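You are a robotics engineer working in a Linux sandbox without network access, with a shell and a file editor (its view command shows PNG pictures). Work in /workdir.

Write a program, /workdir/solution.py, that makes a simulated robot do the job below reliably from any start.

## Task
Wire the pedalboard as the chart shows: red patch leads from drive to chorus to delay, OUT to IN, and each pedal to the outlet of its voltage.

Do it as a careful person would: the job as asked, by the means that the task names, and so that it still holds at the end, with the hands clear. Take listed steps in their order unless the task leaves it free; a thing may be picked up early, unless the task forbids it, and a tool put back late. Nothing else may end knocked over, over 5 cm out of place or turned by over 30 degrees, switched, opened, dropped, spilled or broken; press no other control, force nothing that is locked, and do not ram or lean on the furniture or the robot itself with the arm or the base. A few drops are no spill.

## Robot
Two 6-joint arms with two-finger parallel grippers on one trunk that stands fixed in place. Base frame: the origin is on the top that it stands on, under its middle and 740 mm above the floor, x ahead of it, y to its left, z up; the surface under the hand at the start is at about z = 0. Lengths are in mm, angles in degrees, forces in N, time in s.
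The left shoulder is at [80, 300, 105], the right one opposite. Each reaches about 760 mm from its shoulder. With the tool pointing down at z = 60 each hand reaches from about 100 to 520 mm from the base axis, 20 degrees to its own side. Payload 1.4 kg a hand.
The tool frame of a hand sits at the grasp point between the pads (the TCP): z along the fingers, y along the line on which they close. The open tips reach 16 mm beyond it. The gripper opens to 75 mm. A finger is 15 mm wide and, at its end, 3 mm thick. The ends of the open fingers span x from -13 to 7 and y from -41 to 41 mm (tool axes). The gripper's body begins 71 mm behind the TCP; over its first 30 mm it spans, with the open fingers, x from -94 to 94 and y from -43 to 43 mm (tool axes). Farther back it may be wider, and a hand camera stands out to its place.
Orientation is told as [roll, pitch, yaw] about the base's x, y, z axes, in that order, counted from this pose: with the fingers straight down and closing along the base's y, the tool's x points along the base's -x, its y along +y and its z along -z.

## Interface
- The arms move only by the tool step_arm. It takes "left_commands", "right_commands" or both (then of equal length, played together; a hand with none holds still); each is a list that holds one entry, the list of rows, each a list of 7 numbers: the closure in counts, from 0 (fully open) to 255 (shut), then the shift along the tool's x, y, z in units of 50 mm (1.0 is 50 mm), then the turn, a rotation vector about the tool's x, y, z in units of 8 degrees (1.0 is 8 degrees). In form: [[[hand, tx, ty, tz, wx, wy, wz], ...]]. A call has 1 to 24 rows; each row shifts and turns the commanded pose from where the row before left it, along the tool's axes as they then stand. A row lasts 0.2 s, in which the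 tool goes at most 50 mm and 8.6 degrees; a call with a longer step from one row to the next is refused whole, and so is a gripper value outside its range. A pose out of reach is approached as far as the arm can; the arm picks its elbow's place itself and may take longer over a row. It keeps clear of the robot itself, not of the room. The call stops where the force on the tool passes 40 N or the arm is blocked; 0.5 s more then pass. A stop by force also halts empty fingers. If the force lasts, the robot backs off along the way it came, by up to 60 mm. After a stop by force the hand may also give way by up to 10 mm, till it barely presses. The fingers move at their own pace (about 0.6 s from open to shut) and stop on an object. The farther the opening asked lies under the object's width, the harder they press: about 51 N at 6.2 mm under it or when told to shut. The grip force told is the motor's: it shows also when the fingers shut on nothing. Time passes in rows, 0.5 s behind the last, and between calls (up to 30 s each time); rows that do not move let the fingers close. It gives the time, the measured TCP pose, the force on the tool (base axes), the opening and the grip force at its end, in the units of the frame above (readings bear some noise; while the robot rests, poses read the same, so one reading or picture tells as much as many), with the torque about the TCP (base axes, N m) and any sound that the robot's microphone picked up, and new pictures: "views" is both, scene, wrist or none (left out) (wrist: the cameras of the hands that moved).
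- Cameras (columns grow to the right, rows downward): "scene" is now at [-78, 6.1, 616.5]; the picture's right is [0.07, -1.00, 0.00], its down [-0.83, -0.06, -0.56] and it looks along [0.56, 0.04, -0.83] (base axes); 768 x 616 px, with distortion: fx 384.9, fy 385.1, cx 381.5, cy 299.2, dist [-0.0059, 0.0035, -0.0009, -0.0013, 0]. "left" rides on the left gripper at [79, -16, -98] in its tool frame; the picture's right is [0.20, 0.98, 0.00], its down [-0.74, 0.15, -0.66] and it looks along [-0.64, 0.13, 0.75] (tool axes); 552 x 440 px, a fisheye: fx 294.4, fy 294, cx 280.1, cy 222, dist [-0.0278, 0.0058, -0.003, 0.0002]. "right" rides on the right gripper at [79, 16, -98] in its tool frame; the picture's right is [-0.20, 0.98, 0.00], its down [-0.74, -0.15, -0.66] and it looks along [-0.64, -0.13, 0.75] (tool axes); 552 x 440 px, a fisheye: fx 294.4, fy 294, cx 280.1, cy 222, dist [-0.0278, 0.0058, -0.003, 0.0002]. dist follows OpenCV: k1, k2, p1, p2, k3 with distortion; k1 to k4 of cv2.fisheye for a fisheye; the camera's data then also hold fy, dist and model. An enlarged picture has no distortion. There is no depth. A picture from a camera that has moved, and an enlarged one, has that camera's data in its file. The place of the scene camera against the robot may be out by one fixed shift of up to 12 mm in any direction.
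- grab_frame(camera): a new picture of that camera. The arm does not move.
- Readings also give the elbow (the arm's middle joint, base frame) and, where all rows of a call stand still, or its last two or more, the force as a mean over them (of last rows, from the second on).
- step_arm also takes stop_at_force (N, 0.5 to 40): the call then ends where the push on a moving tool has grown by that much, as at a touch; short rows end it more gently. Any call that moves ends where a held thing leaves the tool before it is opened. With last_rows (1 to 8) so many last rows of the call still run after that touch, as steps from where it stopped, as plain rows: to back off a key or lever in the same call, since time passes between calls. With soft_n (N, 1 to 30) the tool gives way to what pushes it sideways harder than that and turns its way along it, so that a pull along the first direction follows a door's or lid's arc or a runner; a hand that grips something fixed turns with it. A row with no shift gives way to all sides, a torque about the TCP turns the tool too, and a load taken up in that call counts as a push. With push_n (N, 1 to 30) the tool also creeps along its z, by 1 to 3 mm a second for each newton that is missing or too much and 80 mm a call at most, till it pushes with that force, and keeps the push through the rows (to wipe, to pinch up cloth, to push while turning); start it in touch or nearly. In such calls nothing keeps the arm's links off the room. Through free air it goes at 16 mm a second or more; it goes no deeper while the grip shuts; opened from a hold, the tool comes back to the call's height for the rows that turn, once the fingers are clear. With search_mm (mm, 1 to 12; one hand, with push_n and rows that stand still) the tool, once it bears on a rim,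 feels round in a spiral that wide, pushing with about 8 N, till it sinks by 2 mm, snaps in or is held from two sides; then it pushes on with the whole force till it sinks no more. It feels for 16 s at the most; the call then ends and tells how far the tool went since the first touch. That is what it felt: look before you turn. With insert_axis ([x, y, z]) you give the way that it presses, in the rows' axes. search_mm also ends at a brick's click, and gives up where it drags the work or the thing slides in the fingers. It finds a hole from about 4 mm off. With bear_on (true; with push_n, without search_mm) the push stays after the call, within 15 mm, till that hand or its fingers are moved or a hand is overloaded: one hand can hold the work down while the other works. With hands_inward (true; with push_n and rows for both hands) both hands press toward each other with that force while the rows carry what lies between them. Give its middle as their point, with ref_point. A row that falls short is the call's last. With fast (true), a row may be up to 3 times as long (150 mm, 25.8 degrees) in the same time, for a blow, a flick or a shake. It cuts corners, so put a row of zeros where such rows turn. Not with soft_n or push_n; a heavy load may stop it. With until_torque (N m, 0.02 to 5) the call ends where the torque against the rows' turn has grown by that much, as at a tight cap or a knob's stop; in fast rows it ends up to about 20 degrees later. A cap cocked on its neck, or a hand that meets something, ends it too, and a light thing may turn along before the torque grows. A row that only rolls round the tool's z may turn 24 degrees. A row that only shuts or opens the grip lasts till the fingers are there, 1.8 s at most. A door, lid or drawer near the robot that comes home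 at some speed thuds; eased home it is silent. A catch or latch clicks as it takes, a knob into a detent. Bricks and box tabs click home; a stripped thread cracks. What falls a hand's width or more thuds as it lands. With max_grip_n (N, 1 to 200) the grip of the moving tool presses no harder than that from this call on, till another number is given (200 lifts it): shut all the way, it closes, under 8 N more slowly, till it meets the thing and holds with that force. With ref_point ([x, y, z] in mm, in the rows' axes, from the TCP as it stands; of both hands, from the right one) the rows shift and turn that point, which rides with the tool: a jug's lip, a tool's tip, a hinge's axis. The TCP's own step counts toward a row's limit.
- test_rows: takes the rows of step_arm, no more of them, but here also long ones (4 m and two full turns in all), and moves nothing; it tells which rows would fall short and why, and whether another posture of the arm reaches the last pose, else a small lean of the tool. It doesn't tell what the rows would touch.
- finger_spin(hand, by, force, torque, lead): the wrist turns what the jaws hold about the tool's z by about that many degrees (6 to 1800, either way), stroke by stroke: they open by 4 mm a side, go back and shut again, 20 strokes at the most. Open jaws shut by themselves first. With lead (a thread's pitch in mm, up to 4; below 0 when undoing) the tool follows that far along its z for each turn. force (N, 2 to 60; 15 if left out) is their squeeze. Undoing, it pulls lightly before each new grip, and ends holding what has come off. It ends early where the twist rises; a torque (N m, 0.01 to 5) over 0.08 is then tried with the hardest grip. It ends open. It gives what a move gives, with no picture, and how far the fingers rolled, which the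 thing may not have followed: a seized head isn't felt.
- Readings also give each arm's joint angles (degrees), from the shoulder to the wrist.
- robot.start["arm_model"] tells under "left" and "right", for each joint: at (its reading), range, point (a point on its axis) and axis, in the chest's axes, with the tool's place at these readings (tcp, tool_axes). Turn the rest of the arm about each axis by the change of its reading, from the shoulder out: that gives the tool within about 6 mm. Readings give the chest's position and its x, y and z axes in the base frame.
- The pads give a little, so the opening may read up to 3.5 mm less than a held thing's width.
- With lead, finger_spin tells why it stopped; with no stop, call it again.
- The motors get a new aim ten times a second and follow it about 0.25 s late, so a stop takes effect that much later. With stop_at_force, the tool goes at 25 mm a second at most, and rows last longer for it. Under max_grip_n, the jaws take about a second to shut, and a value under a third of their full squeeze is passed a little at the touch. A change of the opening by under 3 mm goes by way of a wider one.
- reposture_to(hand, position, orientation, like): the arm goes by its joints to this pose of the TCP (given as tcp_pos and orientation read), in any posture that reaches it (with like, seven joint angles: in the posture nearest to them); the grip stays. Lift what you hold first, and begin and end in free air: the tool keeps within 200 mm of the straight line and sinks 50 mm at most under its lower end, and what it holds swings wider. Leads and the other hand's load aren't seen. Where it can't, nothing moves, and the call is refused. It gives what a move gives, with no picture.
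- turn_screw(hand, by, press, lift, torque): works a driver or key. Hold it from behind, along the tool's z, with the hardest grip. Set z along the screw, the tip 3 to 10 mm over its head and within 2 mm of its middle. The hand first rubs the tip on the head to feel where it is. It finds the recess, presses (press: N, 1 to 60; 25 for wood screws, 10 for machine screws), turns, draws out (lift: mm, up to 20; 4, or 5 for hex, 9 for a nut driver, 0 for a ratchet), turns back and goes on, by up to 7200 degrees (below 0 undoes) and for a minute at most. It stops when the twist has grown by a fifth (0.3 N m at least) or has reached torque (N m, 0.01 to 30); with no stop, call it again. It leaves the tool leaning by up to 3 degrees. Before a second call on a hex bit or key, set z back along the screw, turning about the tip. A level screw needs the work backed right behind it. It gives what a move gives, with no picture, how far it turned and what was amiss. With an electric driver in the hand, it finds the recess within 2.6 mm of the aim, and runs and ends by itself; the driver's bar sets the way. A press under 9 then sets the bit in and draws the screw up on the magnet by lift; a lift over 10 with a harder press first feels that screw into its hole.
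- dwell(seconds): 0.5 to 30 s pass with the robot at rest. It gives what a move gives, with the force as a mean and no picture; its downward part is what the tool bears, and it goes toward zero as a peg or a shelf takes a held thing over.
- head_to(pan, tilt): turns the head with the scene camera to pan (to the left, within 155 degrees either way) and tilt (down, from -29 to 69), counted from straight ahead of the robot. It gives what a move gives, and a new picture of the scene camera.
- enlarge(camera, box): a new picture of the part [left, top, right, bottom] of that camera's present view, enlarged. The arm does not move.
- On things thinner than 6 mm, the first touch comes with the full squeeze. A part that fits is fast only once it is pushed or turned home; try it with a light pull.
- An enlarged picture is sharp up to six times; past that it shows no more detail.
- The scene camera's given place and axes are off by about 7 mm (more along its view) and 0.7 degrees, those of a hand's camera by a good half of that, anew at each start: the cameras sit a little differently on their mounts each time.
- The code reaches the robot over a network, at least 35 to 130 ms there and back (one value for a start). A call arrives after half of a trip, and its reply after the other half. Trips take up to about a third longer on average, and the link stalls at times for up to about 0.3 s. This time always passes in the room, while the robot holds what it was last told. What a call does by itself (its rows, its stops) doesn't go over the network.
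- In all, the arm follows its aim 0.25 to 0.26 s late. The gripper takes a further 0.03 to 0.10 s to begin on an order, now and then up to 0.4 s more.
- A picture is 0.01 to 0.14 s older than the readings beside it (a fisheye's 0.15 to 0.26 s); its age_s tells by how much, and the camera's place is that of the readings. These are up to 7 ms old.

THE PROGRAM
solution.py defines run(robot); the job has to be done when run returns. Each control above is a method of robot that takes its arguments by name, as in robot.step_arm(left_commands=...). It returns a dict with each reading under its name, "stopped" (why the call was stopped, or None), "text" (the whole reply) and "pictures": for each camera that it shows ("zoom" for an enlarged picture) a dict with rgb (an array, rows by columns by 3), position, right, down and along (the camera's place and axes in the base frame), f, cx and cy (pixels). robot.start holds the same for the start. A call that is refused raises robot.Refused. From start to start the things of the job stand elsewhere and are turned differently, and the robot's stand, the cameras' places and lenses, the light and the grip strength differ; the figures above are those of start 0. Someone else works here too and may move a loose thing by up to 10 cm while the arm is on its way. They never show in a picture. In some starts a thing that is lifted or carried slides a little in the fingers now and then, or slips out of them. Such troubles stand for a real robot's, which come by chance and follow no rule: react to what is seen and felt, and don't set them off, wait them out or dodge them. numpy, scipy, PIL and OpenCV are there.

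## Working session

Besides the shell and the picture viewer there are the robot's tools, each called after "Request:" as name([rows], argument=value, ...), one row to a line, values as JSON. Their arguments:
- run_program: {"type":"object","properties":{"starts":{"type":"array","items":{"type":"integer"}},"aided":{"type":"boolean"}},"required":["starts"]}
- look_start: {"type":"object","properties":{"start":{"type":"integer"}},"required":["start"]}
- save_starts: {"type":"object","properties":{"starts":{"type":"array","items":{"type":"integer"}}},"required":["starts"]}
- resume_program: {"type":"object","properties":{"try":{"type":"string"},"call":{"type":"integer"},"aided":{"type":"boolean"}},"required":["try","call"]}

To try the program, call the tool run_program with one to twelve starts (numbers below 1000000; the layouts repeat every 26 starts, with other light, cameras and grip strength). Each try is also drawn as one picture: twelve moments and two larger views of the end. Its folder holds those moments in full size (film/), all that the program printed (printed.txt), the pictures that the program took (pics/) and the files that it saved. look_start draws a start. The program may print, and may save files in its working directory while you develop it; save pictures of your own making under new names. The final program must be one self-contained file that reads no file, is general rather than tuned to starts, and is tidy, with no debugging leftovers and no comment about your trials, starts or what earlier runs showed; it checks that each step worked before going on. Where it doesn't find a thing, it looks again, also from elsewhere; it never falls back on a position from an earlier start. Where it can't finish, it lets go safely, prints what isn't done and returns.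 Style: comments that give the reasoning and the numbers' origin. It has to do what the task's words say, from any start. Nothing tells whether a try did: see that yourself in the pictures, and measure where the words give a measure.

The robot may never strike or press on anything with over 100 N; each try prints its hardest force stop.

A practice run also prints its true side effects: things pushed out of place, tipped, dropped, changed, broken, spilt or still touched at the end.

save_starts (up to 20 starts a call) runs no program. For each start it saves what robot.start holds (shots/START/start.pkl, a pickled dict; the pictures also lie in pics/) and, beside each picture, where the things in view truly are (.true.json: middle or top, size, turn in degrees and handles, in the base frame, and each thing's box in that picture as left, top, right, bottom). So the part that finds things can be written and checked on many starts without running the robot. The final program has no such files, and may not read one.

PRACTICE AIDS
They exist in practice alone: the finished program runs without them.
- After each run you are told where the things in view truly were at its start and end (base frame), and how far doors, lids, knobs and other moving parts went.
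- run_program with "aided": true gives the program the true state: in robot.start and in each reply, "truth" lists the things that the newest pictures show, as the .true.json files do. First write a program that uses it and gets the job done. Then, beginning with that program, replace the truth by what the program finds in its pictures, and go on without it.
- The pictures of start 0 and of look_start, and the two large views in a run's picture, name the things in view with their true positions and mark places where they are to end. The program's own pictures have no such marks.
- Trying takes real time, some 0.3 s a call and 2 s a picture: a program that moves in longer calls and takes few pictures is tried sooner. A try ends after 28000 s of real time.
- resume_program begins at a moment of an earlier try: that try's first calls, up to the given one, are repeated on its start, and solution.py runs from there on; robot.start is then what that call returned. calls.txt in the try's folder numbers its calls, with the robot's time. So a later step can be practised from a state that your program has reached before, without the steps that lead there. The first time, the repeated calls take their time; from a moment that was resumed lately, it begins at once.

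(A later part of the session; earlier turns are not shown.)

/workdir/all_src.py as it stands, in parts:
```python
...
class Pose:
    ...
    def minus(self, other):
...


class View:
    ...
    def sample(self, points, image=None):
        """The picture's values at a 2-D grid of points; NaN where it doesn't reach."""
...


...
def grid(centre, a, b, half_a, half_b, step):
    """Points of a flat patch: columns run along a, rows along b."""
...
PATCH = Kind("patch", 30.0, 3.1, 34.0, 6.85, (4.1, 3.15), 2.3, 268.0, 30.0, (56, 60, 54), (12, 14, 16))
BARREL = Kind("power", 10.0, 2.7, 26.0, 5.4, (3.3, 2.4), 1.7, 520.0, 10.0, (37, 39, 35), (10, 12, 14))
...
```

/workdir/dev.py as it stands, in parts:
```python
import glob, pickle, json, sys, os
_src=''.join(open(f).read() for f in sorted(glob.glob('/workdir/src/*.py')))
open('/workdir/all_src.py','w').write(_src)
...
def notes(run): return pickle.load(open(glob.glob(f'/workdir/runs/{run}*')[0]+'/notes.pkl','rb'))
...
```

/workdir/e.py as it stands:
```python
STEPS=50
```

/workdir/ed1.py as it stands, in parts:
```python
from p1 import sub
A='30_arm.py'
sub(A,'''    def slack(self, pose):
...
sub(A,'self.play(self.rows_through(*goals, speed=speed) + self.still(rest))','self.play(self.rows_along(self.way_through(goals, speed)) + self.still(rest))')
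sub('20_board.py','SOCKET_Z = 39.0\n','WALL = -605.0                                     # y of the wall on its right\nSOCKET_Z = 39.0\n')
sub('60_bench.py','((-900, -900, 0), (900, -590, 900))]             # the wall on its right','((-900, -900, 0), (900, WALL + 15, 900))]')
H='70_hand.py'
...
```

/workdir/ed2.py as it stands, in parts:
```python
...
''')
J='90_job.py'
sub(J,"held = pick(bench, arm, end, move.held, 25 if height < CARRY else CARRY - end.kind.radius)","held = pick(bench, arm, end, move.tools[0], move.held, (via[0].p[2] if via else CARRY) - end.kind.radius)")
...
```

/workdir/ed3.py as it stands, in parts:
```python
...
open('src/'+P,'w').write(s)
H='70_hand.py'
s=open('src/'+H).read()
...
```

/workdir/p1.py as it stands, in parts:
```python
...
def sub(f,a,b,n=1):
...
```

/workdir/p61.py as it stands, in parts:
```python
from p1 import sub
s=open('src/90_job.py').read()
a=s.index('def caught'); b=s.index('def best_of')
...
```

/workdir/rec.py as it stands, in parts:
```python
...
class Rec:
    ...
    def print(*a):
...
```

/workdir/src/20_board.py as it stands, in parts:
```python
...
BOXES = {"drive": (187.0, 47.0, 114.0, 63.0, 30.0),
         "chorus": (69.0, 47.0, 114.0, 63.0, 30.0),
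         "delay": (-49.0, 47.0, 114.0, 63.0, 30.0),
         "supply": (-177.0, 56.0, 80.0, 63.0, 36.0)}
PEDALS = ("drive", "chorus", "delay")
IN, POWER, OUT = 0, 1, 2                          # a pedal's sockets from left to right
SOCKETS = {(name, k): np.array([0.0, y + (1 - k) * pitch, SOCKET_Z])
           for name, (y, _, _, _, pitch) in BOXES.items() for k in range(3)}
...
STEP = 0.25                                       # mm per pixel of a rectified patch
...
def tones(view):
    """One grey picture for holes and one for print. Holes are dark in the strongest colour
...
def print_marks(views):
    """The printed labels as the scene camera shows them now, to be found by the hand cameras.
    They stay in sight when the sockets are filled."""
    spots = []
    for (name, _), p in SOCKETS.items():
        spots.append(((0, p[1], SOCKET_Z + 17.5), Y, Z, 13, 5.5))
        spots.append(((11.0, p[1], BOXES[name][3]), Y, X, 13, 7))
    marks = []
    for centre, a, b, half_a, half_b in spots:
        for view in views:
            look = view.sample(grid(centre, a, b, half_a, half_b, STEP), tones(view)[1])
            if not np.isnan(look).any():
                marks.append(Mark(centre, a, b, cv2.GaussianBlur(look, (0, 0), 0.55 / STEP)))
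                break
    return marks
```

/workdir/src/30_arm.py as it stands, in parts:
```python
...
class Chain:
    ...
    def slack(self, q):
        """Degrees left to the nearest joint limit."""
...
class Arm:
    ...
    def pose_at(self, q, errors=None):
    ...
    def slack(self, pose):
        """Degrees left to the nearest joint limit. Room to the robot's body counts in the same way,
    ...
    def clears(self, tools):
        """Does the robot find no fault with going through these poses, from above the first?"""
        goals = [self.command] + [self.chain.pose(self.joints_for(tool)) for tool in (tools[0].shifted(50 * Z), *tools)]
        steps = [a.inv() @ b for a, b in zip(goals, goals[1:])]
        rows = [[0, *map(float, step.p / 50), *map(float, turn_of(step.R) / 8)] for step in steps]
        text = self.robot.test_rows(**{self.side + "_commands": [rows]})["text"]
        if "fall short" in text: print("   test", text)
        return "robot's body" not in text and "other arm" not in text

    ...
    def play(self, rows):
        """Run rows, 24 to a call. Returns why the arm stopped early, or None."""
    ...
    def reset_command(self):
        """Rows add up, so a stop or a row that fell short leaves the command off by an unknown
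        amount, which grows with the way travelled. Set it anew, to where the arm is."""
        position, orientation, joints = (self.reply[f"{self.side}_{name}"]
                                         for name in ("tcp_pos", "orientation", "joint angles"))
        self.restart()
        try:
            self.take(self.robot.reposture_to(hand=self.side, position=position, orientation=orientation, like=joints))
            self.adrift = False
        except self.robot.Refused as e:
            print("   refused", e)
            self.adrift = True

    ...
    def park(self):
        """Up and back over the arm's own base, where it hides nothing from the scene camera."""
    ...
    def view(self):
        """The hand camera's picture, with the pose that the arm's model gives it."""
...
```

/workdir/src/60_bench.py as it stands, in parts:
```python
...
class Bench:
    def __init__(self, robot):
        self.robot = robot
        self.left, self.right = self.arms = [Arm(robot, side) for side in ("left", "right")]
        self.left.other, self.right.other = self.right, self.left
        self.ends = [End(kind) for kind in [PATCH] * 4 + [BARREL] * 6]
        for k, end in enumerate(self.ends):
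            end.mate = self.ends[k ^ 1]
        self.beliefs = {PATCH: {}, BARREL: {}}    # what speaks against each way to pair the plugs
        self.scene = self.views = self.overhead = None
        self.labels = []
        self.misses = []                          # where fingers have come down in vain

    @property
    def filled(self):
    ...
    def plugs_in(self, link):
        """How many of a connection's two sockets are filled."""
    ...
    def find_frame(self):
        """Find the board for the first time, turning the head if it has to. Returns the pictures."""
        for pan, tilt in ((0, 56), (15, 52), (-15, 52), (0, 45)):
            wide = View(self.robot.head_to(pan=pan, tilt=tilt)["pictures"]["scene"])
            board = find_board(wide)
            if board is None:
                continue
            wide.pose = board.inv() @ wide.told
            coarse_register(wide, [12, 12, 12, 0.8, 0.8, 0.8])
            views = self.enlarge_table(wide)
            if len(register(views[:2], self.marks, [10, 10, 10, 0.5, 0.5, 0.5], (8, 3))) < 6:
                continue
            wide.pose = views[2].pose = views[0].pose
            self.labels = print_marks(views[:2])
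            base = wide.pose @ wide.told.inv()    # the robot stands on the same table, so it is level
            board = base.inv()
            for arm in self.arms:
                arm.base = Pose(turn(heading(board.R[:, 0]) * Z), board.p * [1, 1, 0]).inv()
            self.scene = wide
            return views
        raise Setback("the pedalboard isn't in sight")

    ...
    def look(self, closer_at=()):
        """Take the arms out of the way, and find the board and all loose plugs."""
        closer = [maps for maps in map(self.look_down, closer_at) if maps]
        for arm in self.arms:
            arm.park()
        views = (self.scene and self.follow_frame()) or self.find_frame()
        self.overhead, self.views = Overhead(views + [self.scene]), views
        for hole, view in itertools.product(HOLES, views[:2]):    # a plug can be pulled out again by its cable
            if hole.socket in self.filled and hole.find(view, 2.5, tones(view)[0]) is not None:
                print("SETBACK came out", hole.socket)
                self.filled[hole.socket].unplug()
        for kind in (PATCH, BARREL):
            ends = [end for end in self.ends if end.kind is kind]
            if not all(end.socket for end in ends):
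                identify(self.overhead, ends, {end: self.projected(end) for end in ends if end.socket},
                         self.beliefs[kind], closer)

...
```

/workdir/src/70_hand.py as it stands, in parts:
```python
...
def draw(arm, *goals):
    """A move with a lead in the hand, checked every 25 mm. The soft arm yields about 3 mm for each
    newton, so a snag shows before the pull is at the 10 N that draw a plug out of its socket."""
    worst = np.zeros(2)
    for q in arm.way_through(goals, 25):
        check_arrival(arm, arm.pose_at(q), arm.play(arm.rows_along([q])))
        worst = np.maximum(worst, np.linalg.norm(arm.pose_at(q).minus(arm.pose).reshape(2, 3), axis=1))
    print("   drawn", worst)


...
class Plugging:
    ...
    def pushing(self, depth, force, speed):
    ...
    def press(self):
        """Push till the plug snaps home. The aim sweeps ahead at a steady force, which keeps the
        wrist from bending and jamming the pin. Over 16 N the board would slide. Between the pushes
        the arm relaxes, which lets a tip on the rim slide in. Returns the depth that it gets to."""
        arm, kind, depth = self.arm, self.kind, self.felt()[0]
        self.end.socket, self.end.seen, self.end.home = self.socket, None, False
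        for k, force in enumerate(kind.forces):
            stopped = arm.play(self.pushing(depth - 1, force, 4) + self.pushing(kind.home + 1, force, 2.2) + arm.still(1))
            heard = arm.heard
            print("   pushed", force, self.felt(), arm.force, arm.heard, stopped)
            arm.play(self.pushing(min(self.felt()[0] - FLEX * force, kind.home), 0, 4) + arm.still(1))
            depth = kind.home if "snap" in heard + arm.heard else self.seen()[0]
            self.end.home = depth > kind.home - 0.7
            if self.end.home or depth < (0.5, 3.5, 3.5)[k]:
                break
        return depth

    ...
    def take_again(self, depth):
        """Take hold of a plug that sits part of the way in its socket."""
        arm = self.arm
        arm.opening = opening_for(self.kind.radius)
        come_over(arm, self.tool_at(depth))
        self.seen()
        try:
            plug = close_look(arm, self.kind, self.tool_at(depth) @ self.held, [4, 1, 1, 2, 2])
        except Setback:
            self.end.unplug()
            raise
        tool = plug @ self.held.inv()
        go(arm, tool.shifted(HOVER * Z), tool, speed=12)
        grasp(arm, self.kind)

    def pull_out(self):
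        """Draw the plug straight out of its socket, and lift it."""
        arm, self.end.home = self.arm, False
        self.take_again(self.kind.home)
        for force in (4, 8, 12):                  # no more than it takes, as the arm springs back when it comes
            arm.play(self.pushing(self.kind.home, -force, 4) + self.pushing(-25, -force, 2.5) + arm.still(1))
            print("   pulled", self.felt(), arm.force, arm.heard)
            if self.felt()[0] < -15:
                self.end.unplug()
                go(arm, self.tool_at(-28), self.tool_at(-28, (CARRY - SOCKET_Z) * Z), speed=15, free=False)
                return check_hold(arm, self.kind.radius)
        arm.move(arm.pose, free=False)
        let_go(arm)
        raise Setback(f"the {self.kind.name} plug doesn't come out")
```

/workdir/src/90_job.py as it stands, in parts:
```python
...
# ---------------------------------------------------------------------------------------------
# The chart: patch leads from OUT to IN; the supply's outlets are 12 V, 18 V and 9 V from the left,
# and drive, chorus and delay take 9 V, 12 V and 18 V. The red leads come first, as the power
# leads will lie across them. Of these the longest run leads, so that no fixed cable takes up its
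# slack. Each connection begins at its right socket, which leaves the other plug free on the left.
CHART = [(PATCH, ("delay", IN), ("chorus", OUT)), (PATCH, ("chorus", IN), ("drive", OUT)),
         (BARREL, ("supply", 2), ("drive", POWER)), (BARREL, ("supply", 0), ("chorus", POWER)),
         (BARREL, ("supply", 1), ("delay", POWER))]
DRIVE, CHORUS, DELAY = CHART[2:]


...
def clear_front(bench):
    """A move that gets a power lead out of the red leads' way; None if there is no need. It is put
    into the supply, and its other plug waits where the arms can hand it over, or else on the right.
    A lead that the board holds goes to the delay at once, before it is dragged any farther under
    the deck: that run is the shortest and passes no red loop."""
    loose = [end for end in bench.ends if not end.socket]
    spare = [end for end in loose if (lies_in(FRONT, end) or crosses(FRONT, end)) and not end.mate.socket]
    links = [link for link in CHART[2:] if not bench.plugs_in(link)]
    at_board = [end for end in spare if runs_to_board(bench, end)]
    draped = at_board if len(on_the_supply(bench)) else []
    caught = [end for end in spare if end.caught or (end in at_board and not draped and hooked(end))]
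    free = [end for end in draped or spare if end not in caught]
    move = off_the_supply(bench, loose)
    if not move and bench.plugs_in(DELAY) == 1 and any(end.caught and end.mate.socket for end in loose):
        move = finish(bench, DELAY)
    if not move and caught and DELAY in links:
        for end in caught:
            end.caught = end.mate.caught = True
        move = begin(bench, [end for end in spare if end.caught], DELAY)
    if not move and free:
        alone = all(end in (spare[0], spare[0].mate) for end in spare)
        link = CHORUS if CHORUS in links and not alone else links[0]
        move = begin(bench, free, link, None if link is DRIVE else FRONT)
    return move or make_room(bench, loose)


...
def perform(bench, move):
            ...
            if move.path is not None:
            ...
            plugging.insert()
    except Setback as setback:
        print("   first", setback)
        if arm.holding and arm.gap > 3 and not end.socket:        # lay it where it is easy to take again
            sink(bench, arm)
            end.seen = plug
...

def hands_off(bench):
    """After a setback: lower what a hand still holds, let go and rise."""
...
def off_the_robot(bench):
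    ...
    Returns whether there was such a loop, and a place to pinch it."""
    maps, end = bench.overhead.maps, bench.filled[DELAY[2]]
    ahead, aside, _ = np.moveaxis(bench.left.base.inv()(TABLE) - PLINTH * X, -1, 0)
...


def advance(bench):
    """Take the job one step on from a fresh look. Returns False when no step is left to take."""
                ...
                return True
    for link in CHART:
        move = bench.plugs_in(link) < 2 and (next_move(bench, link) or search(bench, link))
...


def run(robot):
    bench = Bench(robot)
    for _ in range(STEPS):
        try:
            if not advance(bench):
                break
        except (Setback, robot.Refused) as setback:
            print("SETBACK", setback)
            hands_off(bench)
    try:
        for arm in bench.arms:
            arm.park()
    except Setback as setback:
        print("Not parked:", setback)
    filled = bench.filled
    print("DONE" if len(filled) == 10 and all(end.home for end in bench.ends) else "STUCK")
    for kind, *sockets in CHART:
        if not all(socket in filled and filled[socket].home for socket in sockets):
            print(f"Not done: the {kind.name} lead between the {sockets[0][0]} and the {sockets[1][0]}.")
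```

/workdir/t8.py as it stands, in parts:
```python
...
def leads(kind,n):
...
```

```bash
cd /workdir && grep -l "left the tool" runs/*/out.txt | tr '\n' ' '; cat sm.py; cat > /tmp/f3.py <<'EOF'
from p1 import sub
sub('20_board.py','''    return marks
''','''    return marks


def outlets_for_pedals(views):
    """Which of the supply's outlets bears the same voltage as each pedal. The prints are compared as
    pictures: they are in one type, light or dark, and up to a third larger on the supply."""
    def printed(socket, half_y, half_x):
        points = grid([11.0, SOCKETS[socket][1], BOXES[socket[0]][3]], Y, X, half_y, half_x, STEP)
        looks = [view.sample(points, tones(view)[1]) for view in views]
        return np.nan_to_num(min(looks, key=lambda look: np.isnan(look).sum()))

    def likeness(pedal, k):
        word, outlet = printed((pedal, POWER), 11, 5), printed(("supply", k), 17, 8.5)
        words = [cv2.resize(word, None, fx=scale, fy=scale) for scale in np.arange(1, 1.35, 0.03)]
        return max(np.abs(cv2.matchTemplate(outlet, w, cv2.TM_CCOEFF_NORMED)).max() for w in words)

    alike = np.array([[likeness(pedal, k) for k in range(3)] for pedal in PEDALS])
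    return max(itertools.permutations(range(3)), key=lambda outlets: alike[range(3), outlets].sum())
''')
sub('60_bench.py','''        self.labels = []
''','''        self.labels = []
        self.feeds = []                           # the power connections, for drive, chorus and delay
''')
sub('60_bench.py','''            self.labels = print_marks(views[:2])
''','''            self.labels = print_marks(views[:2])
            self.feeds = self.feeds or [(BARREL, ("supply", k), (pedal, POWER))
                                        for pedal, k in zip(PEDALS, outlets_for_pedals(views[:2]))]
''')
sub('90_job.py','''# The chart: patch leads from OUT to IN; the supply's outlets are 12 V, 18 V and 9 V from the left,
# and drive, chorus and delay take 9 V, 12 V and 18 V. The red leads come first, as the power
# leads will lie across them. Of these the longest run leads, so that no fixed cable takes up its
# slack. Each connection begins at its right socket, which leaves the other plug free on the left.
CHART = [(PATCH, ("delay", IN), ("chorus", OUT)), (PATCH, ("chorus", IN), ("drive", OUT)),
         (BARREL, ("supply", 2), ("drive", POWER)), (BARREL, ("supply", 0), ("chorus", POWER)),
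         (BARREL, ("supply", 1), ("delay", POWER))]
DRIVE, CHORUS, DELAY = CHART[2:]
''','''# A connection is a kind of lead and two sockets. It begins at the right one, which leaves the other
# plug free on the left. The red leads come first, as the power leads will lie across them. Of those
# the drive's leads, so that no fixed cable takes up the slack of the longest run.
PATCHES = [(PATCH, ("delay", IN), ("chorus", OUT)), (PATCH, ("chorus", IN), ("drive", OUT))]
STEPS = 60                                        # three times what the job takes with a setback at every other plug
''')
sub('90_job.py','''    links = [link for link in CHART[2:] if not bench.plugs_in(link)]
''','''    drive, chorus, delay = bench.feeds
    links = [link for link in bench.feeds if not bench.plugs_in(link)]
''')
s=open('src/90_job.py').read()
s=s.replace('bench.filled[DELAY[2]]','bench.filled["delay", POWER]').replace('DELAY','delay').replace('CHORUS','chorus').replace('DRIVE','drive')
s=s.replace('for link in CHART:','for link in PATCHES + bench.feeds:')
s=s[:s.index('def run(robot):')]+'''def run(robot):
    bench = Bench(robot)
    for _ in range(STEPS):
        try:
            if not advance(bench):
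                break
        except Exception as trouble:              # a refused call or a fit that fails is a setback like the others
            print("   trace", "" if isinstance(trouble, Setback) else __import__("traceback").format_exc())
            print("Setback:", trouble)
            hands_off(bench)
    for arm in bench.arms:
        try:
            arm.park()
        except (Setback, robot.Refused) as trouble:
            print(f"The {arm.side} arm isn't parked:", trouble)
    seated = [socket for socket, end in bench.filled.items() if end.home]
    print("   DONE" if len(seated) == 10 else "   STUCK")
    if not bench.feeds:
        print("Not done: the power leads.")
    for kind, *sockets in PATCHES + bench.feeds:
        if not all(socket in seated for socket in sockets):
            print(f"Not done: the {kind.name} lead between the {sockets[0][0]} and the {sockets[1][0]}.")
'''
open('src/90_job.py','w').write(s)
sub('90_job.py','''    except Setback as setback:
        print("   first", setback)
''','''    except Setback:
        print("   first", __import__("sys").exc_info()[1])
''')
sub('90_job.py','''            except Setback as setback:
                print("SETBACK2", setback)
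''','''            except (Setback, bench.robot.Refused) as trouble:
                print("Setback in letting go:", trouble)
''')
sub('60_bench.py','''print("SETBACK came out", hole.socket)''','''print(f"Setback: a plug has come out of the {hole.socket[0]}")''')
sub('30_arm.py','''        if "fall short" in text: print("   test", text)
''','')
sub('30_arm.py','''        except self.robot.Refused as e:
            print("   refused", e)
''','''        except self.robot.Refused:
            print("   refused")
''')
sub('70_hand.py','''    worst = np.zeros(2)
''','')
sub('70_hand.py','''        worst = np.maximum(worst, np.linalg.norm(arm.pose_at(q).minus(arm.pose).reshape(2, 3), axis=1))
    print("   drawn", worst)
''','')
sub('70_hand.py','''            stopped = arm.play(self.pushing(depth - 1''','''            arm.play(self.pushing(depth - 1''')
sub('70_hand.py','''arm.force, arm.heard, stopped)''','''arm.force, arm.heard)''')
EOF
PYTHONPATH=. python /tmp/f3.py
cat > fin.py <<'EOF'
"""Builds final.py from src/, without the development prints and notes."""
import ast, glob, re
src=''.join(open(f).read() for f in sorted(glob.glob('/workdir/src/*.py')))
def debug(n):
    if not (isinstance(n,ast.Expr) and isinstance(n.value,ast.Call) and isinstance(n.value.func,ast.Name)): return False
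    if n.value.func.id=='note': return True
    if n.value.func.id!='print': return False
    a=n.value.args[0]; a=a.body if isinstance(a,ast.IfExp) else a
    return isinstance(a,ast.Constant) and a.value.startswith(('   ','STEP','SEARCH'))
drop={k for n in ast.walk(ast.parse(src)) if debug(n) for k in range(n.lineno,n.end_lineno+1)}
out=''.join(l for k,l in enumerate(src.splitlines(True),1) if k not in drop)
out=re.sub(r'\n{4,}','\n\n\n',out).rstrip()+'\n'
compile(out,'final','exec'); open('/workdir/final.py','w').write(out)
print(len(out.splitlines()),'lines; longest',max(map(len,out.splitlines())),'; over 120:',sum(len(l)>120 for l in out.splitlines()))
EOF
echo "" > e.py; sh mk.sh; python fin.py; python -m pyflakes final.py; grep -n "print(" final.py
```

```text
runs/019_start104/out.txt runs/019_start107/out.txt runs/019_start109/out.txt runs/020_start116/out.txt runs/022_start124/out.txt runs/023_start134/out.txt runs/023_start137/out.txt runs/023_start139/out.txt runs/023_start141/out.txt runs/030_start144/out.txt runs/030_start150/out.txt runs/030_start164/out.txt runs/033_start192/out.txt import sys,glob,re
for d in sorted(glob.glob(f'runs/{sys.argv[1]}*'),key=lambda d:int(d.split('start')[1])):
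    out=[]
    for l in open(d+'/out.txt'):
        m=re.match(r'\[(\d+) \d+s\] (STEP|SETBACK|DONE|STUCK|SEARCH|Trace)(.*)',l)
        if not m: 
            if re.match(r'\w*Error',l): out.append(l.strip())
            continue
        n,w,r=m.groups(); r=r.split()
        if w=='STEP':
            if r[0]=='loop': out.append(f'{n}:LOOP'); continue
            if r[0]=='reseat': out.append(f'{n}:RESEAT'); continue
            c=r[r.index('cost')+1]; arm=r[r.index('cost')-1][0]
            out.append(f"{n}:{r[0][0].upper()}{r[1]}{arm}{'~' if 'rev' in l else ''}"+(f'({float(c):.0f})' if float(c)>7 else ''))
        elif w=='SETBACK': out.append('!'+' '.join(x for x in r if x not in('the','left','right'))[:34]+'!')
        else: out.append(w)
    s=int(d.split('start')[1]); print(f'{s}/L{s%26}',' '.join(out))
2284 lines; longest 142 ; over 120: 26
1179:                print(f"Setback: a plug has come out of the {hole.socket[0]}")
2190:                print("Setback in letting go:", trouble)
2272:            print("Setback:", trouble)
2278:            print(f"The {arm.side} arm isn't parked:", trouble)
2281:        print("Not done: the power leads.")
2284:            print(f"Not done: the {kind.name} lead between the {sockets[0][0]} and the {sockets[1][0]}.")
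python3.13: No module named pyflakes
```

```bash
cd /workdir && python - <<'EOF'
s=open('sm.py').read()
s=s.replace("r'\\[(\\d+) \\d+s\\] (STEP|SETBACK|DONE|STUCK|SEARCH|Trace)(.*)'","r'\\[(\\d+) \\d+s\\] +(STEP|SETBACK|Setback:?|DONE|STUCK|SEARCH|Trace|trace Trace)(.*)'").replace("elif w=='SETBACK'","elif w.upper().startswith('SETBACK')")
open('sm.py','w').write(s)
EOF
for r in 030_start144 030_start150 030_start164; do grep -B5 "first.*left the tool\|SETBACK.*left the tool" runs/$r/out.txt | cut -c1-160; echo; done; awk 'length>120 {print FILENAME": "FNR": "length}' src/*.py | wc -l
```

```text
[178 255s]    cable at (np.float64(0.9273338833181879), array([-1.7, -2.2, -0. ]))
[179 256s]    down 19.0 [ 0.2  1.2  2.7  0.1 -0.1  0. ] [-0.2  0.3  2.2]
[180 258s]    down 16.0 [ 0.6 -0.6  1.9 -0.3 -0.1  0.2] [-0.3  0.6  2.9]
[181 259s]    down -1.5 [ 4.7 -1.3  6.5 -0.6 -1.7  0.1] [0.5 0.2 5.5]
[182 260s]    pinch 3.8 5.4
[183 262s] SETBACK the left arm was stopped (stopped in row 5 (left hand): the held thing left the tool; the commanded pose is now the measured one)

[160 206s]    cable at (np.float64(1.0196839310228825), array([-0.,  0.,  0.]))
[161 207s]    down 19.0 [-0.3 -0.6  0.9  0.1 -0.3  0. ] [3.4 0.5 1.4]
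[162 208s]    down 16.0 [-0.4 -0.5  0.3 -0.  -0.2 -0.4] [ 0.3 -1.3  3.3]
[163 209s]    down -1.5 [-3.3 -1.7  1.7 -0.4  0.7 -0. ] [-1.4 -1.4  7.4]
[164 210s]    pinch 2.9 6.5
[165 212s] SETBACK the right arm was stopped (stopped in row 4 (right hand): the held thing left the tool; the commanded pose is now the measured one)

[282 386s]    cable at (np.float64(0.7337897336110472), array([-8.7,  1.6,  0. ]))
[283 388s]    down 19.0 [ 3.3 -1.   2.4 -0.5 -0.4 -0.1] [ 3.3 -0.9  1.5]
[284 389s]    down 16.0 [-1.8  0.8 -2.2  0.5  0.5 -0. ] [1.3 2.2 1.3]
[285 390s]    down -1.5 [ 0.8 -0.2  1.4  0.2  0.   0. ] [-0.4 -2.4  1.6]
[286 391s]    pinch 4.0 4.3
[287 392s] SETBACK the left arm was stopped (stopped in row 2 (left hand): the held thing left the tool; the commanded pose is now the measured one)

29
```

Request:
run_program(starts=[243,228,230,242,238,252,255,260,262,263,265,267])

```text
start 243: the program ran to its end; ended at 1296 s after 1310 calls; force stops 0; side effects: none; picture: runs/035_start243/film.png
truly, at the start (base frame, mm): red patch lead middle [228.0, 280.0, 3.0]; patch plug middle [234.0, 176.0, 7.0], turned -54.0 degrees; patch plug middle [195.0, 181.0, 7.0], turned -61.0 degrees; red patch lead middle [284.0, 278.0, 3.0]; patch plug middle [312.0, 177.0, 7.0], turned -41.0 degrees; patch plug middle [272.0, 174.0, 7.0], turned -49.0 degrees; black power lead middle [230.0, -136.0, 3.0]; black power plug middle [176.0, 5.0, 5.0], turned -165.0 degrees; black power plug middle [215.0, 14.0, 5.0], turned -168.0 degrees; black power lead middle [338.0, -94.0, 31.0]; black power plug middle [264.0, 21.0, 5.0], turned 32.0 degrees; black power plug middle [298.0, 41.0, 6.0], turned 39.0 degrees; black power lead middle [186.0, -164.0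, 3.0]; black power plug middle [324.0, -218.0, 6.0], turned -126.0 degrees; black power plug middle [307.0, -256.0, 6.0], turned -170.0 degrees; pedalboard middle [415.0, 71.0, 40.0], turned -90.0 degrees
truly, at the end (base frame, mm): red patch lead middle [268.0, 37.0, 39.0]; patch plug middle [338.0, 108.0, 40.0], turned -88.0 degrees; patch plug middle [338.0, 51.0, 40.0], turned 31.0 degrees; red patch lead middle [236.0, 197.0, 28.0]; patch plug middle [338.0, 227.0, 40.0], turned -88.0 degrees; patch plug middle [338.0, 169.0, 40.0], turned 79.0 degrees; black power lead middle [296.0, 34.0, 46.0]; black power plug middle [331.0, 257.0, 40.0], turned 91.0 degrees; black power plug middle [331.0, -143.0, 39.0], turned 71.0 degrees; black power lead middle [286.0, 24.0, 43.0]; black power plug middle [331.0, 139.0, 40.0], turned 93.0 degrees; black power plug middle [332.0, -71.0, 40.0], turned 90.0 degrees; black power lead middle [298.0, -62.0, 36.0]; black power plug middle [332.0, -107.0, 40.0], turned -91.0 degrees; black power plug middle [332.0, 21.0, 40.0], turned -90.0 degrees; pedalboard middle [415.0, 71.0, 40.0], turned -90.0 degrees

start 228: the program ran to its end; ended at 711 s after 697 calls; force stops 0; side effects: none; picture: runs/035_start228/film.png
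truly, at the start (base frame, mm): red patch lead middle [249.0, 328.0, 3.0]; patch plug middle [269.0, 225.0, 7.0], turned -5.0 degrees; patch plug middle [229.0, 225.0, 7.0], turned -39.0 degrees; red patch lead middle [292.0, 190.0, 3.0]; patch plug middle [323.0, 99.0, 7.0], turned 8.0 degrees; patch plug middle [286.0, 84.0, 7.0], turned -150.0 degrees; black power lead middle [292.0, -190.0, 3.0]; black power plug middle [229.0, -45.0, 6.0], turned 176.0 degrees; black power plug middle [271.0, -48.0, 6.0], turned -33.0 degrees; black power lead middle [299.0, -175.0, 4.0]; black power plug middle [304.0, -22.0, 5.0], turned -10.0 degrees; black power plug middle [343.0, -33.0, 5.0], turned -11.0 degrees; black power lead middle [322.0, -367.0, 2.0]; black power plug middle [455.0, -296.0, 6.0], turned -62.0 degrees; black power plug middle [469.0, -334.0, 6.0], turned -59.0 degrees; pedalboard middle [461.0, -2.0, 40.0], turned -90.0 degrees
truly, at the end (base frame, mm): red patch lead middle [282.0, 121.0, 28.0]; patch plug middle [383.0, 153.0, 40.0], turned -89.0 degrees; patch plug middle [384.0, 95.0, 40.0], turned -86.0 degrees; red patch lead middle [288.0, 26.0, 27.0]; patch plug middle [384.0, 35.0, 40.0], turned -88.0 degrees; patch plug middle [384.0, -23.0, 40.0], turned 70.0 degrees; black power lead middle [256.0, -44.0, 23.0]; black power plug middle [377.0, 65.0, 40.0], turned -74.0 degrees; black power plug middle [379.0, -145.0, 40.0], turned -82.0 degrees; black power lead middle [285.0, -17.0, 30.0]; black power plug middle [380.0, -217.0, 40.0], turned -83.0 degrees; black power plug middle [377.0, 183.0, 40.0], turned -89.0 degrees; black power lead middle [244.0, -131.0, 18.0]; black power plug middle [379.0, -181.0, 40.0], turned -92.0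 degrees; black power plug middle [379.0, -53.0, 40.0], turned 91.0 degrees; steel rule middle [170.0, 590.0, 201.0], turned 8.0 degrees

start 230: the program ran to its end; ended at 898 s after 880 calls; force stops 0; side effects: none; picture: runs/035_start230/film.png
truly, at the start (base frame, mm): red patch lead middle [208.0, 376.0, 3.0]; patch plug middle [271.0, 293.0, 7.0], turned -20.0 degrees; patch plug middle [235.0, 275.0, 7.0], turned -28.0 degrees; red patch lead middle [344.0, 401.0, 3.0]; patch plug middle [360.0, 297.0, 7.0], turned -97.0 degrees; patch plug middle [320.0, 299.0, 7.0], turned -35.0 degrees; black power lead middle [261.0, 13.0, 2.0]; black power plug middle [190.0, 146.0, 6.0], turned 28.0 degrees; black power plug middle [228.0, 160.0, 6.0], turned 31.0 degrees; black power lead middle [366.0, 60.0, 2.0]; black power plug middle [298.0, 194.0, 6.0], turned 27.0 degrees; black power plug middle [336.0, 207.0, 6.0], turned 30.0 degrees; black power lead middle [446.0, -150.0, 2.0]; black power plug middle [600.0, -145.0, 6.0], turned -105.0 degrees; black power plug middle [585.0, -182.0, 6.0], turned -105.0 degrees; pedalboard middle [460.0, 143.0, 40.0], turned -90.0 degrees
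truly, at the end (base frame, mm): red patch lead middle [282.0, 150.0, 25.0]; patch plug middle [383.0, 181.0, 40.0], turned -89.0 degrees; patch plug middle [383.0, 123.0, 40.0], turned -85.0 degrees; red patch lead middle [281.0, 268.0, 27.0]; patch plug middle [382.0, 299.0, 40.0], turned -88.0 degrees; patch plug middle [382.0, 241.0, 40.0], turned 78.0 degrees; black power lead middle [252.0, 103.0, 18.0]; black power plug middle [377.0, 1.0, 40.0], turned -77.0 degrees; black power plug middle [376.0, 211.0, 40.0], turned -83.0 degrees; black power lead middle [281.0, 130.0, 28.0]; black power plug middle [378.0, -71.0, 40.0], turned 80.0 degrees; black power plug middle [376.0, 328.0, 40.0], turned -91.0 degrees; black power lead middle [240.0, 19.0, 28.0]; black power plug middle [376.0, 93.0, 41.0], turned -70.0 degrees; black power plug middle [377.0, -35.0, 40.0], turned 98.0 degrees; pedalboard middle [460.0, 143.0, 40.0], turned -90.0 degrees

start 242: the program ran to its end; ended at 706 s after 858 calls; force stops 0; side effects: none; picture: runs/035_start242/film.png
truly, at the start (base frame, mm): red patch lead middle [144.0, 331.0, 3.0]; patch plug middle [204.0, 246.0, 7.0], turned -22.0 degrees; patch plug middle [167.0, 230.0, 7.0], turned -30.0 degrees; red patch lead middle [267.0, 366.0, 3.0]; patch plug middle [301.0, 267.0, 7.0], turned -38.0 degrees; patch plug middle [262.0, 262.0, 7.0], turned -45.0 degrees; black power lead middle [228.0, -26.0, 4.0]; black power plug middle [139.0, 96.0, 5.0], turned -150.0 degrees; black power plug middle [172.0, 112.0, 5.0], turned -157.0 degrees; black power lead middle [262.0, -87.0, 7.0]; black power plug middle [269.0, 63.0, 5.0], turned 166.0 degrees; black power plug middle [306.0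, 56.0, 5.0], turned 176.0 degrees; black power lead middle [321.0, -139.0, 4.0]; black power plug middle [473.0, -148.0, 5.0], turned -103.0 degrees; black power plug middle [462.0, -188.0, 5.0], turned -103.0 degrees; pedalboard middle [416.0, 204.0, 40.0], turned -91.0 degrees
truly, at the end (base frame, mm): red patch lead middle [144.0, 331.0, 3.0]; patch plug middle [204.0, 246.0, 7.0], turned -22.0 degrees; patch plug middle [167.0, 230.0, 7.0], turned -30.0 degrees; red patch lead middle [267.0, 366.0, 3.0]; patch plug middle [301.0, 267.0, 7.0], turned -38.0 degrees; patch plug middle [262.0, 262.0, 7.0], turned -45.0 degrees; black power lead middle [261.0, 192.0, 23.0]; black power plug middle [336.0, 391.0, 40.0], turned 90.0 degrees; black power plug middle [330.0, -8.0, 40.0], turned -94.0 degrees; black power lead middle [210.0, 164.0, 17.0]; black power plug middle [331.0, 63.0, 40.0], turned 86.0 degrees; black power plug middle [334.0, 273.0, 40.0], turned 115.0 degrees; black power lead middle [195.0, 88.0, 25.0]; black power plug middle [332.0, 155.0, 40.0], turned 82.0 degrees; black power plug middle [330.0, 27.0, 41.0], turned -102.0 degrees; pedalboard middle [416.0, 204.0, 40.0], turned -91.0 degrees

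start 238: the program ran to its end; ended at 777 s after 704 calls; force stops 0; side effects: none; picture: runs/035_start238/film.png
truly, at the start (base frame, mm): red patch lead middle [178.0, 209.0, 3.0]; patch plug middle [228.0, 117.0, 7.0], turned -28.0 degrees; patch plug middle [190.0, 105.0, 7.0], turned -36.0 degrees; red patch lead middle [340.0, 308.0, 3.0]; patch plug middle [365.0, 207.0, 7.0], turned -43.0 degrees; patch plug middle [326.0, 205.0, 7.0], turned -51.0 degrees; black power lead middle [321.0, -72.0, 2.0]; black power plug middle [310.0, 78.0, 6.0], turned 7.0 degrees; black power plug middle [350.0, 76.0, 6.0], turned 27.0 degrees; black power lead middle [399.0, -148.0, 2.0]; black power plug middle [327.0, -16.0, 6.0], turned -74.0 degrees; black power plug middle [364.0, -1.0, 6.0], turned 44.0 degrees; black power lead middle [315.0, -331.0, 2.0]; black power plug middle [465.0, -342.0, 6.0], turned -94.0 degrees; black power plug middle [457.0, -381.0, 6.0], turned -91.0 degrees; pedalboard middle [471.0, 3.0, 40.0], turned -90.0 degrees
truly, at the end (base frame, mm): red patch lead middle [293.0, 11.0, 28.0]; patch plug middle [394.0, 41.0, 40.0], turned -89.0 degrees; patch plug middle [394.0, -17.0, 40.0], turned -78.0 degrees; red patch lead middle [293.0, 129.0, 27.0]; patch plug middle [394.0, 159.0, 40.0], turned -89.0 degrees; patch plug middle [394.0, 101.0, 40.0], turned 39.0 degrees; black power lead middle [292.0, -11.0, 28.0]; black power plug middle [388.0, -211.0, 40.0], turned -87.0 degrees; black power plug middle [388.0, 189.0, 40.0], turned -90.0 degrees; black power lead middle [359.0, -182.0, 13.0]; black power plug middle [388.0, -175.0, 40.0], turned 88.0 degrees; black power plug middle [388.0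, -47.0, 40.0], turned -89.0 degrees; black power lead middle [265.0, -36.0, 26.0]; black power plug middle [388.0, 71.0, 40.0], turned 149.0 degrees; black power plug middle [388.0, -139.0, 40.0], turned -88.0 degrees; pedalboard middle [471.0, 3.0, 40.0], turned -90.0 degrees

start 252: the program ran to its end; ended at 1217 s after 1262 calls; force stops 0; side effects: none; picture: runs/035_start252/film.png
truly, at the start (base frame, mm): red patch lead middle [160.0, 320.0, 3.0]; patch plug middle [226.0, 239.0, 7.0], turned -18.0 degrees; patch plug middle [191.0, 220.0, 7.0], turned -25.0 degrees; red patch lead middle [357.0, 312.0, 3.0]; patch plug middle [333.0, 211.0, 7.0], turned -143.0 degrees; patch plug middle [296.0, 227.0, 7.0], turned -52.0 degrees; black power lead middle [269.0, -1.0, 3.0]; black power plug middle [183.0, 122.0, 5.0], turned -152.0 degrees; black power plug middle [218.0, 141.0, 5.0], turned -151.0 degrees; black power lead middle [279.0, -95.0, 3.0]; black power plug middle [288.0, 54.0, 6.0], turned -111.0 degrees; black power plug middle [326.0, 48.0, 6.0], turned -180.0 degrees; black power lead middle [428.0, -154.0, 2.0]; black power plug middle [574.0, -189.0, 6.0], turned -105.0 degrees; black power plug middle [561.0, -226.0, 6.0], turned 58.0 degrees; pedalboard middle [466.0, 127.0, 40.0], turned -91.0 degrees
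truly, at the end (base frame, mm): red patch lead middle [160.0, 320.0, 3.0]; patch plug middle [226.0, 239.0, 7.0], turned -18.0 degrees; patch plug middle [191.0, 220.0, 7.0], turned -25.0 degrees; red patch lead middle [357.0, 312.0, 3.0]; patch plug middle [333.0, 211.0, 7.0], turned -143.0 degrees; patch plug middle [296.0, 227.0, 7.0], turned -52.0 degrees; black power lead middle [269.0, -1.0, 3.0]; black power plug middle [183.0, 122.0, 5.0], turned -152.0 degrees; black power plug middle [218.0, 141.0, 5.0], turned -151.0 degrees; black power lead middle [279.0, -95.0, 3.0]; black power plug middle [288.0, 54.0, 6.0], turned -111.0 degrees; black power plug middle [326.0, 48.0, 6.0], turned -180.0 degrees; black power lead middle [428.0, -154.0, 2.0]; black power plug middle [574.0, -189.0, 6.0], turned -105.0 degrees; black power plug middle [561.0, -226.0, 6.0], turned 58.0 degrees; pedalboard middle [466.0, 127.0, 40.0], turned -91.0 degrees

start 255: the program ran to its end; ended at 725 s after 703 calls; force stops 0; side effects: none; picture: runs/035_start255/film.png
truly, at the start (base frame, mm): red patch lead middle [157.0, 244.0, 3.0]; patch plug middle [235.0, 174.0, 7.0], turned -9.0 degrees; patch plug middle [203.0, 150.0, 7.0], turned -16.0 degrees; red patch lead middle [311.0, 268.0, 3.0]; patch plug middle [354.0, 173.0, 7.0], turned -33.0 degrees; patch plug middle [315.0, 164.0, 7.0], turned -41.0 degrees; black power lead middle [200.0, -131.0, 2.0]; black power plug middle [208.0, 19.0, 6.0], turned -3.0 degrees; black power plug middle [248.0, 11.0, 6.0], turned 0.0 degrees; black power lead middle [337.0, -171.0, 2.0]; black power plug middle [319.0, -21.0, 6.0], turned 7.0 degrees; black power plug middle [359.0, -22.0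, 6.0], turned 10.0 degrees; black power lead middle [378.0, -464.0, 2.0]; black power plug middle [483.0, -356.0, 6.0], turned -44.0 degrees; black power plug middle [508.0, -387.0, 6.0], turned -41.0 degrees; pedalboard middle [466.0, -7.0, 40.0], turned -89.0 degrees
truly, at the end (base frame, mm): red patch lead middle [288.0, 1.0, 25.0]; patch plug middle [388.0, 30.0, 40.0], turned -88.0 degrees; patch plug middle [389.0, -28.0, 40.0], turned 84.0 degrees; red patch lead middle [286.0, 117.0, 27.0]; patch plug middle [387.0, 148.0, 40.0], turned -87.0 degrees; patch plug middle [388.0, 90.0, 40.0], turned 78.0 degrees; black power lead middle [308.0, -25.0, 30.0]; black power plug middle [380.0, 178.0, 40.0], turned 89.0 degrees; black power plug middle [386.0, -222.0, 40.0], turned -86.0 degrees; black power lead middle [259.0, -48.0, 19.0]; black power plug middle [385.0, -150.0, 40.0], turned 86.0 degrees; black power plug middle [382.0, 60.0, 40.0], turned -80.0 degrees; black power lead middle [250.0, -137.0, 19.0]; black power plug middle [386.0, -186.0, 40.0], turned -87.0 degrees; black power plug middle [383.0, -58.0, 40.0], turned -105.0 degrees; steel rule middle [170.0, 590.0, 201.0], turned 8.0 degrees

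start 260: the program ran to its end; ended at 805 s after 775 calls; force stops 0; side effects: none; picture: runs/035_start260/film.png
truly, at the start (base frame, mm): red patch lead middle [158.0, 316.0, 3.0]; patch plug middle [229.0, 239.0, 7.0], turned -14.0 degrees; patch plug middle [195.0, 218.0, 7.0], turned -22.0 degrees; red patch lead middle [331.0, 256.0, 3.0]; patch plug middle [349.0, 153.0, 7.0], turned -47.0 degrees; patch plug middle [309.0, 154.0, 7.0], turned -55.0 degrees; black power lead middle [218.0, -146.0, 2.0]; black power plug middle [221.0, 5.0, 6.0], turned -1.0 degrees; black power plug middle [261.0, -1.0, 6.0], turned 2.0 degrees; black power lead middle [339.0, -130.0, 2.0]; black power plug middle [314.0, 11.0, 6.0], turned 24.0 degrees; black power plug middle [352.0, 23.0, 6.0], turned 24.0 degrees; black power lead middle [467.0, -275.0, 2.0]; black power plug middle [597.0, -199.0, 6.0], turned -60.0 degrees; black power plug middle [612.0, -236.0, 6.0], turned -56.0 degrees; pedalboard middle [458.0, 83.0, 40.0], turned -90.0 degrees
truly, at the end (base frame, mm): red patch lead middle [280.0, 210.0, 27.0]; patch plug middle [380.0, 239.0, 40.0], turned -86.0 degrees; patch plug middle [380.0, 181.0, 40.0], turned -88.0 degrees; red patch lead middle [279.0, 92.0, 27.0]; patch plug middle [380.0, 121.0, 40.0], turned -88.0 degrees; patch plug middle [381.0, 63.0, 40.0], turned 81.0 degrees; black power lead middle [253.0, 50.0, 24.0]; black power plug middle [374.0, 151.0, 40.0], turned -90.0 degrees; black power plug middle [375.0, -59.0, 40.0], turned -76.0 degrees; black power lead middle [339.0, 87.0, 47.0]; black power plug middle [374.0, -129.0, 40.0], turned -82.0 degrees; black power plug middle [374.0, 269.0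, 40.0], turned -89.0 degrees; black power lead middle [240.0, -44.0, 17.0]; black power plug middle [375.0, -95.0, 40.0], turned -139.0 degrees; black power plug middle [374.0, 33.0, 40.0], turned -110.0 degrees; pedalboard middle [458.0, 83.0, 40.0], turned -90.0 degrees

start 262: the program ran to its end; ended at 699 s after 694 calls; force stops 0; side effects: none; picture: runs/035_start262/film.png
truly, at the start (base frame, mm): red patch lead middle [184.0, 208.0, 3.0]; patch plug middle [263.0, 139.0, 7.0], turned -8.0 degrees; patch plug middle [231.0, 114.0, 7.0], turned -16.0 degrees; red patch lead middle [329.0, 259.0, 3.0]; patch plug middle [355.0, 157.0, 7.0], turned -43.0 degrees; patch plug middle [315.0, 155.0, 7.0], turned -51.0 degrees; black power lead middle [277.0, -196.0, 2.0]; black power plug middle [226.0, -54.0, 6.0], turned 20.0 degrees; black power plug middle [265.0, -46.0, 6.0], turned 23.0 degrees; black power lead middle [367.0, -169.0, 2.0]; black power plug middle [314.0, -39.0, 6.0], turned 39.0 degrees; black power plug middle [348.0, -18.0, 6.0], turned 40.0 degrees; black power lead middle [267.0, -360.0, 2.0]; black power plug middle [417.0, -348.0, 6.0], turned -86.0 degrees; black power plug middle [415.0, -388.0, 6.0], turned -83.0 degrees; pedalboard middle [471.0, 3.0, 40.0], turned -90.0 degrees
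truly, at the end (base frame, mm): red patch lead middle [293.0, 11.0, 26.0]; patch plug middle [394.0, 41.0, 40.0], turned -88.0 degrees; patch plug middle [394.0, -17.0, 40.0], turned 86.0 degrees; red patch lead middle [293.0, 130.0, 25.0]; patch plug middle [394.0, 159.0, 40.0], turned -89.0 degrees; patch plug middle [394.0, 101.0, 40.0], turned 75.0 degrees; black power lead middle [263.0, -37.0, 19.0]; black power plug middle [388.0, -139.0, 40.0], turned -30.0 degrees; black power plug middle [388.0, 71.0, 40.0], turned -93.0 degrees; black power lead middle [323.0, -3.0, 28.0]; black power plug middle [388.0, -211.0, 40.0], turned -86.0 degrees; black power plug middle [386.0, 189.0, 40.0], turned 91.0 degrees; black power lead middle [252.0, -117.0, 25.0]; black power plug middle [388.0, -47.0, 40.0], turned -89.0 degrees; black power plug middle [388.0, -175.0, 40.0], turned -97.0 degrees; steel rule middle [170.0, 590.0, 201.0], turned 8.0 degrees

start 263: the program ran to its end; ended at 841 s after 768 calls; force stops 0; side effects: none; picture: runs/035_start263/film.png
truly, at the start (base frame, mm): red patch lead middle [266.0, 319.0, 3.0]; patch plug middle [275.0, 214.0, 7.0], turned -52.0 degrees; patch plug middle [235.0, 219.0, 7.0], turned -60.0 degrees; red patch lead middle [199.0, 187.0, 3.0]; patch plug middle [265.0, 105.0, 7.0], turned -18.0 degrees; patch plug middle [229.0, 87.0, 7.0], turned -26.0 degrees; black power lead middle [217.0, -224.0, 2.0]; black power plug middle [227.0, -74.0, 6.0], turned -4.0 degrees; black power plug middle [266.0, -82.0, 6.0], turned 0.0 degrees; black power lead middle [348.0, -148.0, 2.0]; black power plug middle [329.0, 2.0, 6.0], turned 7.0 degrees; black power plug middle [369.0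, 1.0, 6.0], turned 10.0 degrees; black power lead middle [472.0, -224.0, 28.0]; black power plug middle [616.0, -242.0, 6.0], turned 53.0 degrees; black power plug middle [600.0, -279.0, 6.0], turned 65.0 degrees; pedalboard middle [465.0, 8.0, 40.0], turned -91.0 degrees
truly, at the end (base frame, mm): red patch lead middle [289.0, 136.0, 27.0]; patch plug middle [390.0, 165.0, 40.0], turned -89.0 degrees; patch plug middle [390.0, 107.0, 40.0], turned 49.0 degrees; red patch lead middle [288.0, 22.0, 25.0]; patch plug middle [389.0, 47.0, 40.0], turned -89.0 degrees; patch plug middle [388.0, -11.0, 40.0], turned 65.0 degrees; black power lead middle [307.0, -6.0, 31.0]; black power plug middle [385.0, 195.0, 40.0], turned -90.0 degrees; black power plug middle [380.0, -205.0, 40.0], turned 82.0 degrees; black power lead middle [257.0, -28.0, 19.0]; black power plug middle [380.0, -133.0, 40.0], turned 81.0 degrees; black power plug middle [383.0, 77.0, 40.0], turned -68.0 degrees; black power lead middle [256.0, -129.0, 20.0]; black power plug middle [382.0, -41.0, 40.0], turned 90.0 degrees; black power plug middle [380.0, -169.0, 40.0], turned 90.0 degrees; pedalboard middle [466.0, 8.0, 40.0], turned -91.0 degrees

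start 265: the program ran to its end; ended at 659 s after 576 calls; force stops 0; side effects: none; picture: runs/035_start265/film.png
truly, at the start (base frame, mm): red patch lead middle [216.0, 229.0, 3.0]; patch plug middle [237.0, 127.0, 7.0], turned -45.0 degrees; patch plug middle [197.0, 127.0, 7.0], turned -53.0 degrees; red patch lead middle [354.0, 281.0, 3.0]; patch plug middle [358.0, 177.0, 7.0], turned -55.0 degrees; patch plug middle [318.0, 183.0, 7.0], turned -63.0 degrees; black power lead middle [299.0, -217.0, 7.0]; black power plug middle [218.0, -93.0, 6.0], turned 12.0 degrees; black power plug middle [255.0, -72.0, 5.0], turned 24.0 degrees; black power lead middle [322.0, -136.0, 4.0]; black power plug middle [330.0, 12.0, 5.0], turned -10.0 degrees; black power plug middle [370.0, 8.0, 5.0], turned -9.0 degrees; black power lead middle [309.0, -204.0, 4.0]; black power plug middle [449.0, -262.0, 5.0], turned 54.0 degrees; black power plug middle [425.0, -296.0, 5.0], turned -117.0 degrees; pedalboard middle [471.0, 53.0, 40.0], turned -90.0 degrees
truly, at the end (base frame, mm): red patch lead middle [293.0, 61.0, 25.0]; patch plug middle [394.0, 91.0, 40.0], turned -89.0 degrees; patch plug middle [394.0, 33.0, 40.0], turned -85.0 degrees; red patch lead middle [293.0, 179.0, 28.0]; patch plug middle [394.0, 209.0, 40.0], turned -89.0 degrees; patch plug middle [394.0, 151.0, 40.0], turned 82.0 degrees; black power lead middle [308.0, 38.0, 28.0]; black power plug middle [388.0, -161.0, 40.0], turned 87.0 degrees; black power plug middle [387.0, 238.0, 40.0], turned -96.0 degrees; black power lead middle [253.0, 0.0, 27.0]; black power plug middle [388.0, -89.0, 40.0], turned -87.0 degrees; black power plug middle [388.0, 121.0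, 39.0], turned -80.0 degrees; black power lead middle [246.0, -43.0, 2.0]; black power plug middle [382.0, -100.0, 5.0], turned 63.0 degrees; black power plug middle [381.0, -111.0, 6.0], turned 60.0 degrees; pedalboard middle [471.0, 53.0, 40.0], turned -90.0 degrees

start 267: the program ran to its end; ended at 714 s after 689 calls; force stops 0; side effects: none; picture: runs/035_start267/film.png
truly, at the start (base frame, mm): red patch lead middle [214.0, 290.0, 3.0]; patch plug middle [233.0, 187.0, 7.0], turned -34.0 degrees; patch plug middle [193.0, 188.0, 7.0], turned -32.0 degrees; red patch lead middle [280.0, 283.0, 3.0]; patch plug middle [342.0, 199.0, 7.0], turned -101.0 degrees; patch plug middle [306.0, 182.0, 7.0], turned -17.0 degrees; black power lead middle [255.0, -43.0, 3.0]; black power plug middle [183.0, 90.0, 5.0], turned -161.0 degrees; black power plug middle [221.0, 103.0, 5.0], turned -160.0 degrees; black power lead middle [236.0, -97.0, 3.0]; black power plug middle [300.0, 39.0, 6.0], turned -85.0 degrees; black power plug middle [333.0, 17.0, 6.0], turned -24.0 degrees; black power lead middle [450.0, -171.0, 2.0]; black power plug middle [603.0, -163.0, 6.0], turned -106.0 degrees; black power plug middle [588.0, -199.0, 6.0], turned -106.0 degrees; pedalboard middle [471.0, 103.0, 40.0], turned -90.0 degrees
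truly, at the end (base frame, mm): red patch lead middle [293.0, 111.0, 25.0]; patch plug middle [394.0, 141.0, 40.0], turned -89.0 degrees; patch plug middle [394.0, 83.0, 40.0], turned 83.0 degrees; red patch lead middle [293.0, 228.0, 27.0]; patch plug middle [394.0, 259.0, 40.0], turned -89.0 degrees; patch plug middle [394.0, 201.0, 40.0], turned -83.0 degrees; black power lead middle [293.0, 91.0, 28.0]; black power plug middle [387.0, -111.0, 40.0], turned -84.0 degrees; black power plug middle [388.0, 289.0, 40.0], turned -89.0 degrees; black power lead middle [266.0, 70.0, 18.0]; black power plug middle [388.0, -39.0, 40.0], turned -85.0 degrees; black power plug middle [388.0, 171.0, 40.0], turned 90.0 degrees; black power lead middle [251.0, -21.0, 28.0]; black power plug middle [388.0, 53.0, 41.0], turned -77.0 degrees; black power plug middle [388.0, -75.0, 40.0], turned 90.0 degrees; pedalboard middle [471.0, 103.0, 40.0], turned -90.0 degrees
```

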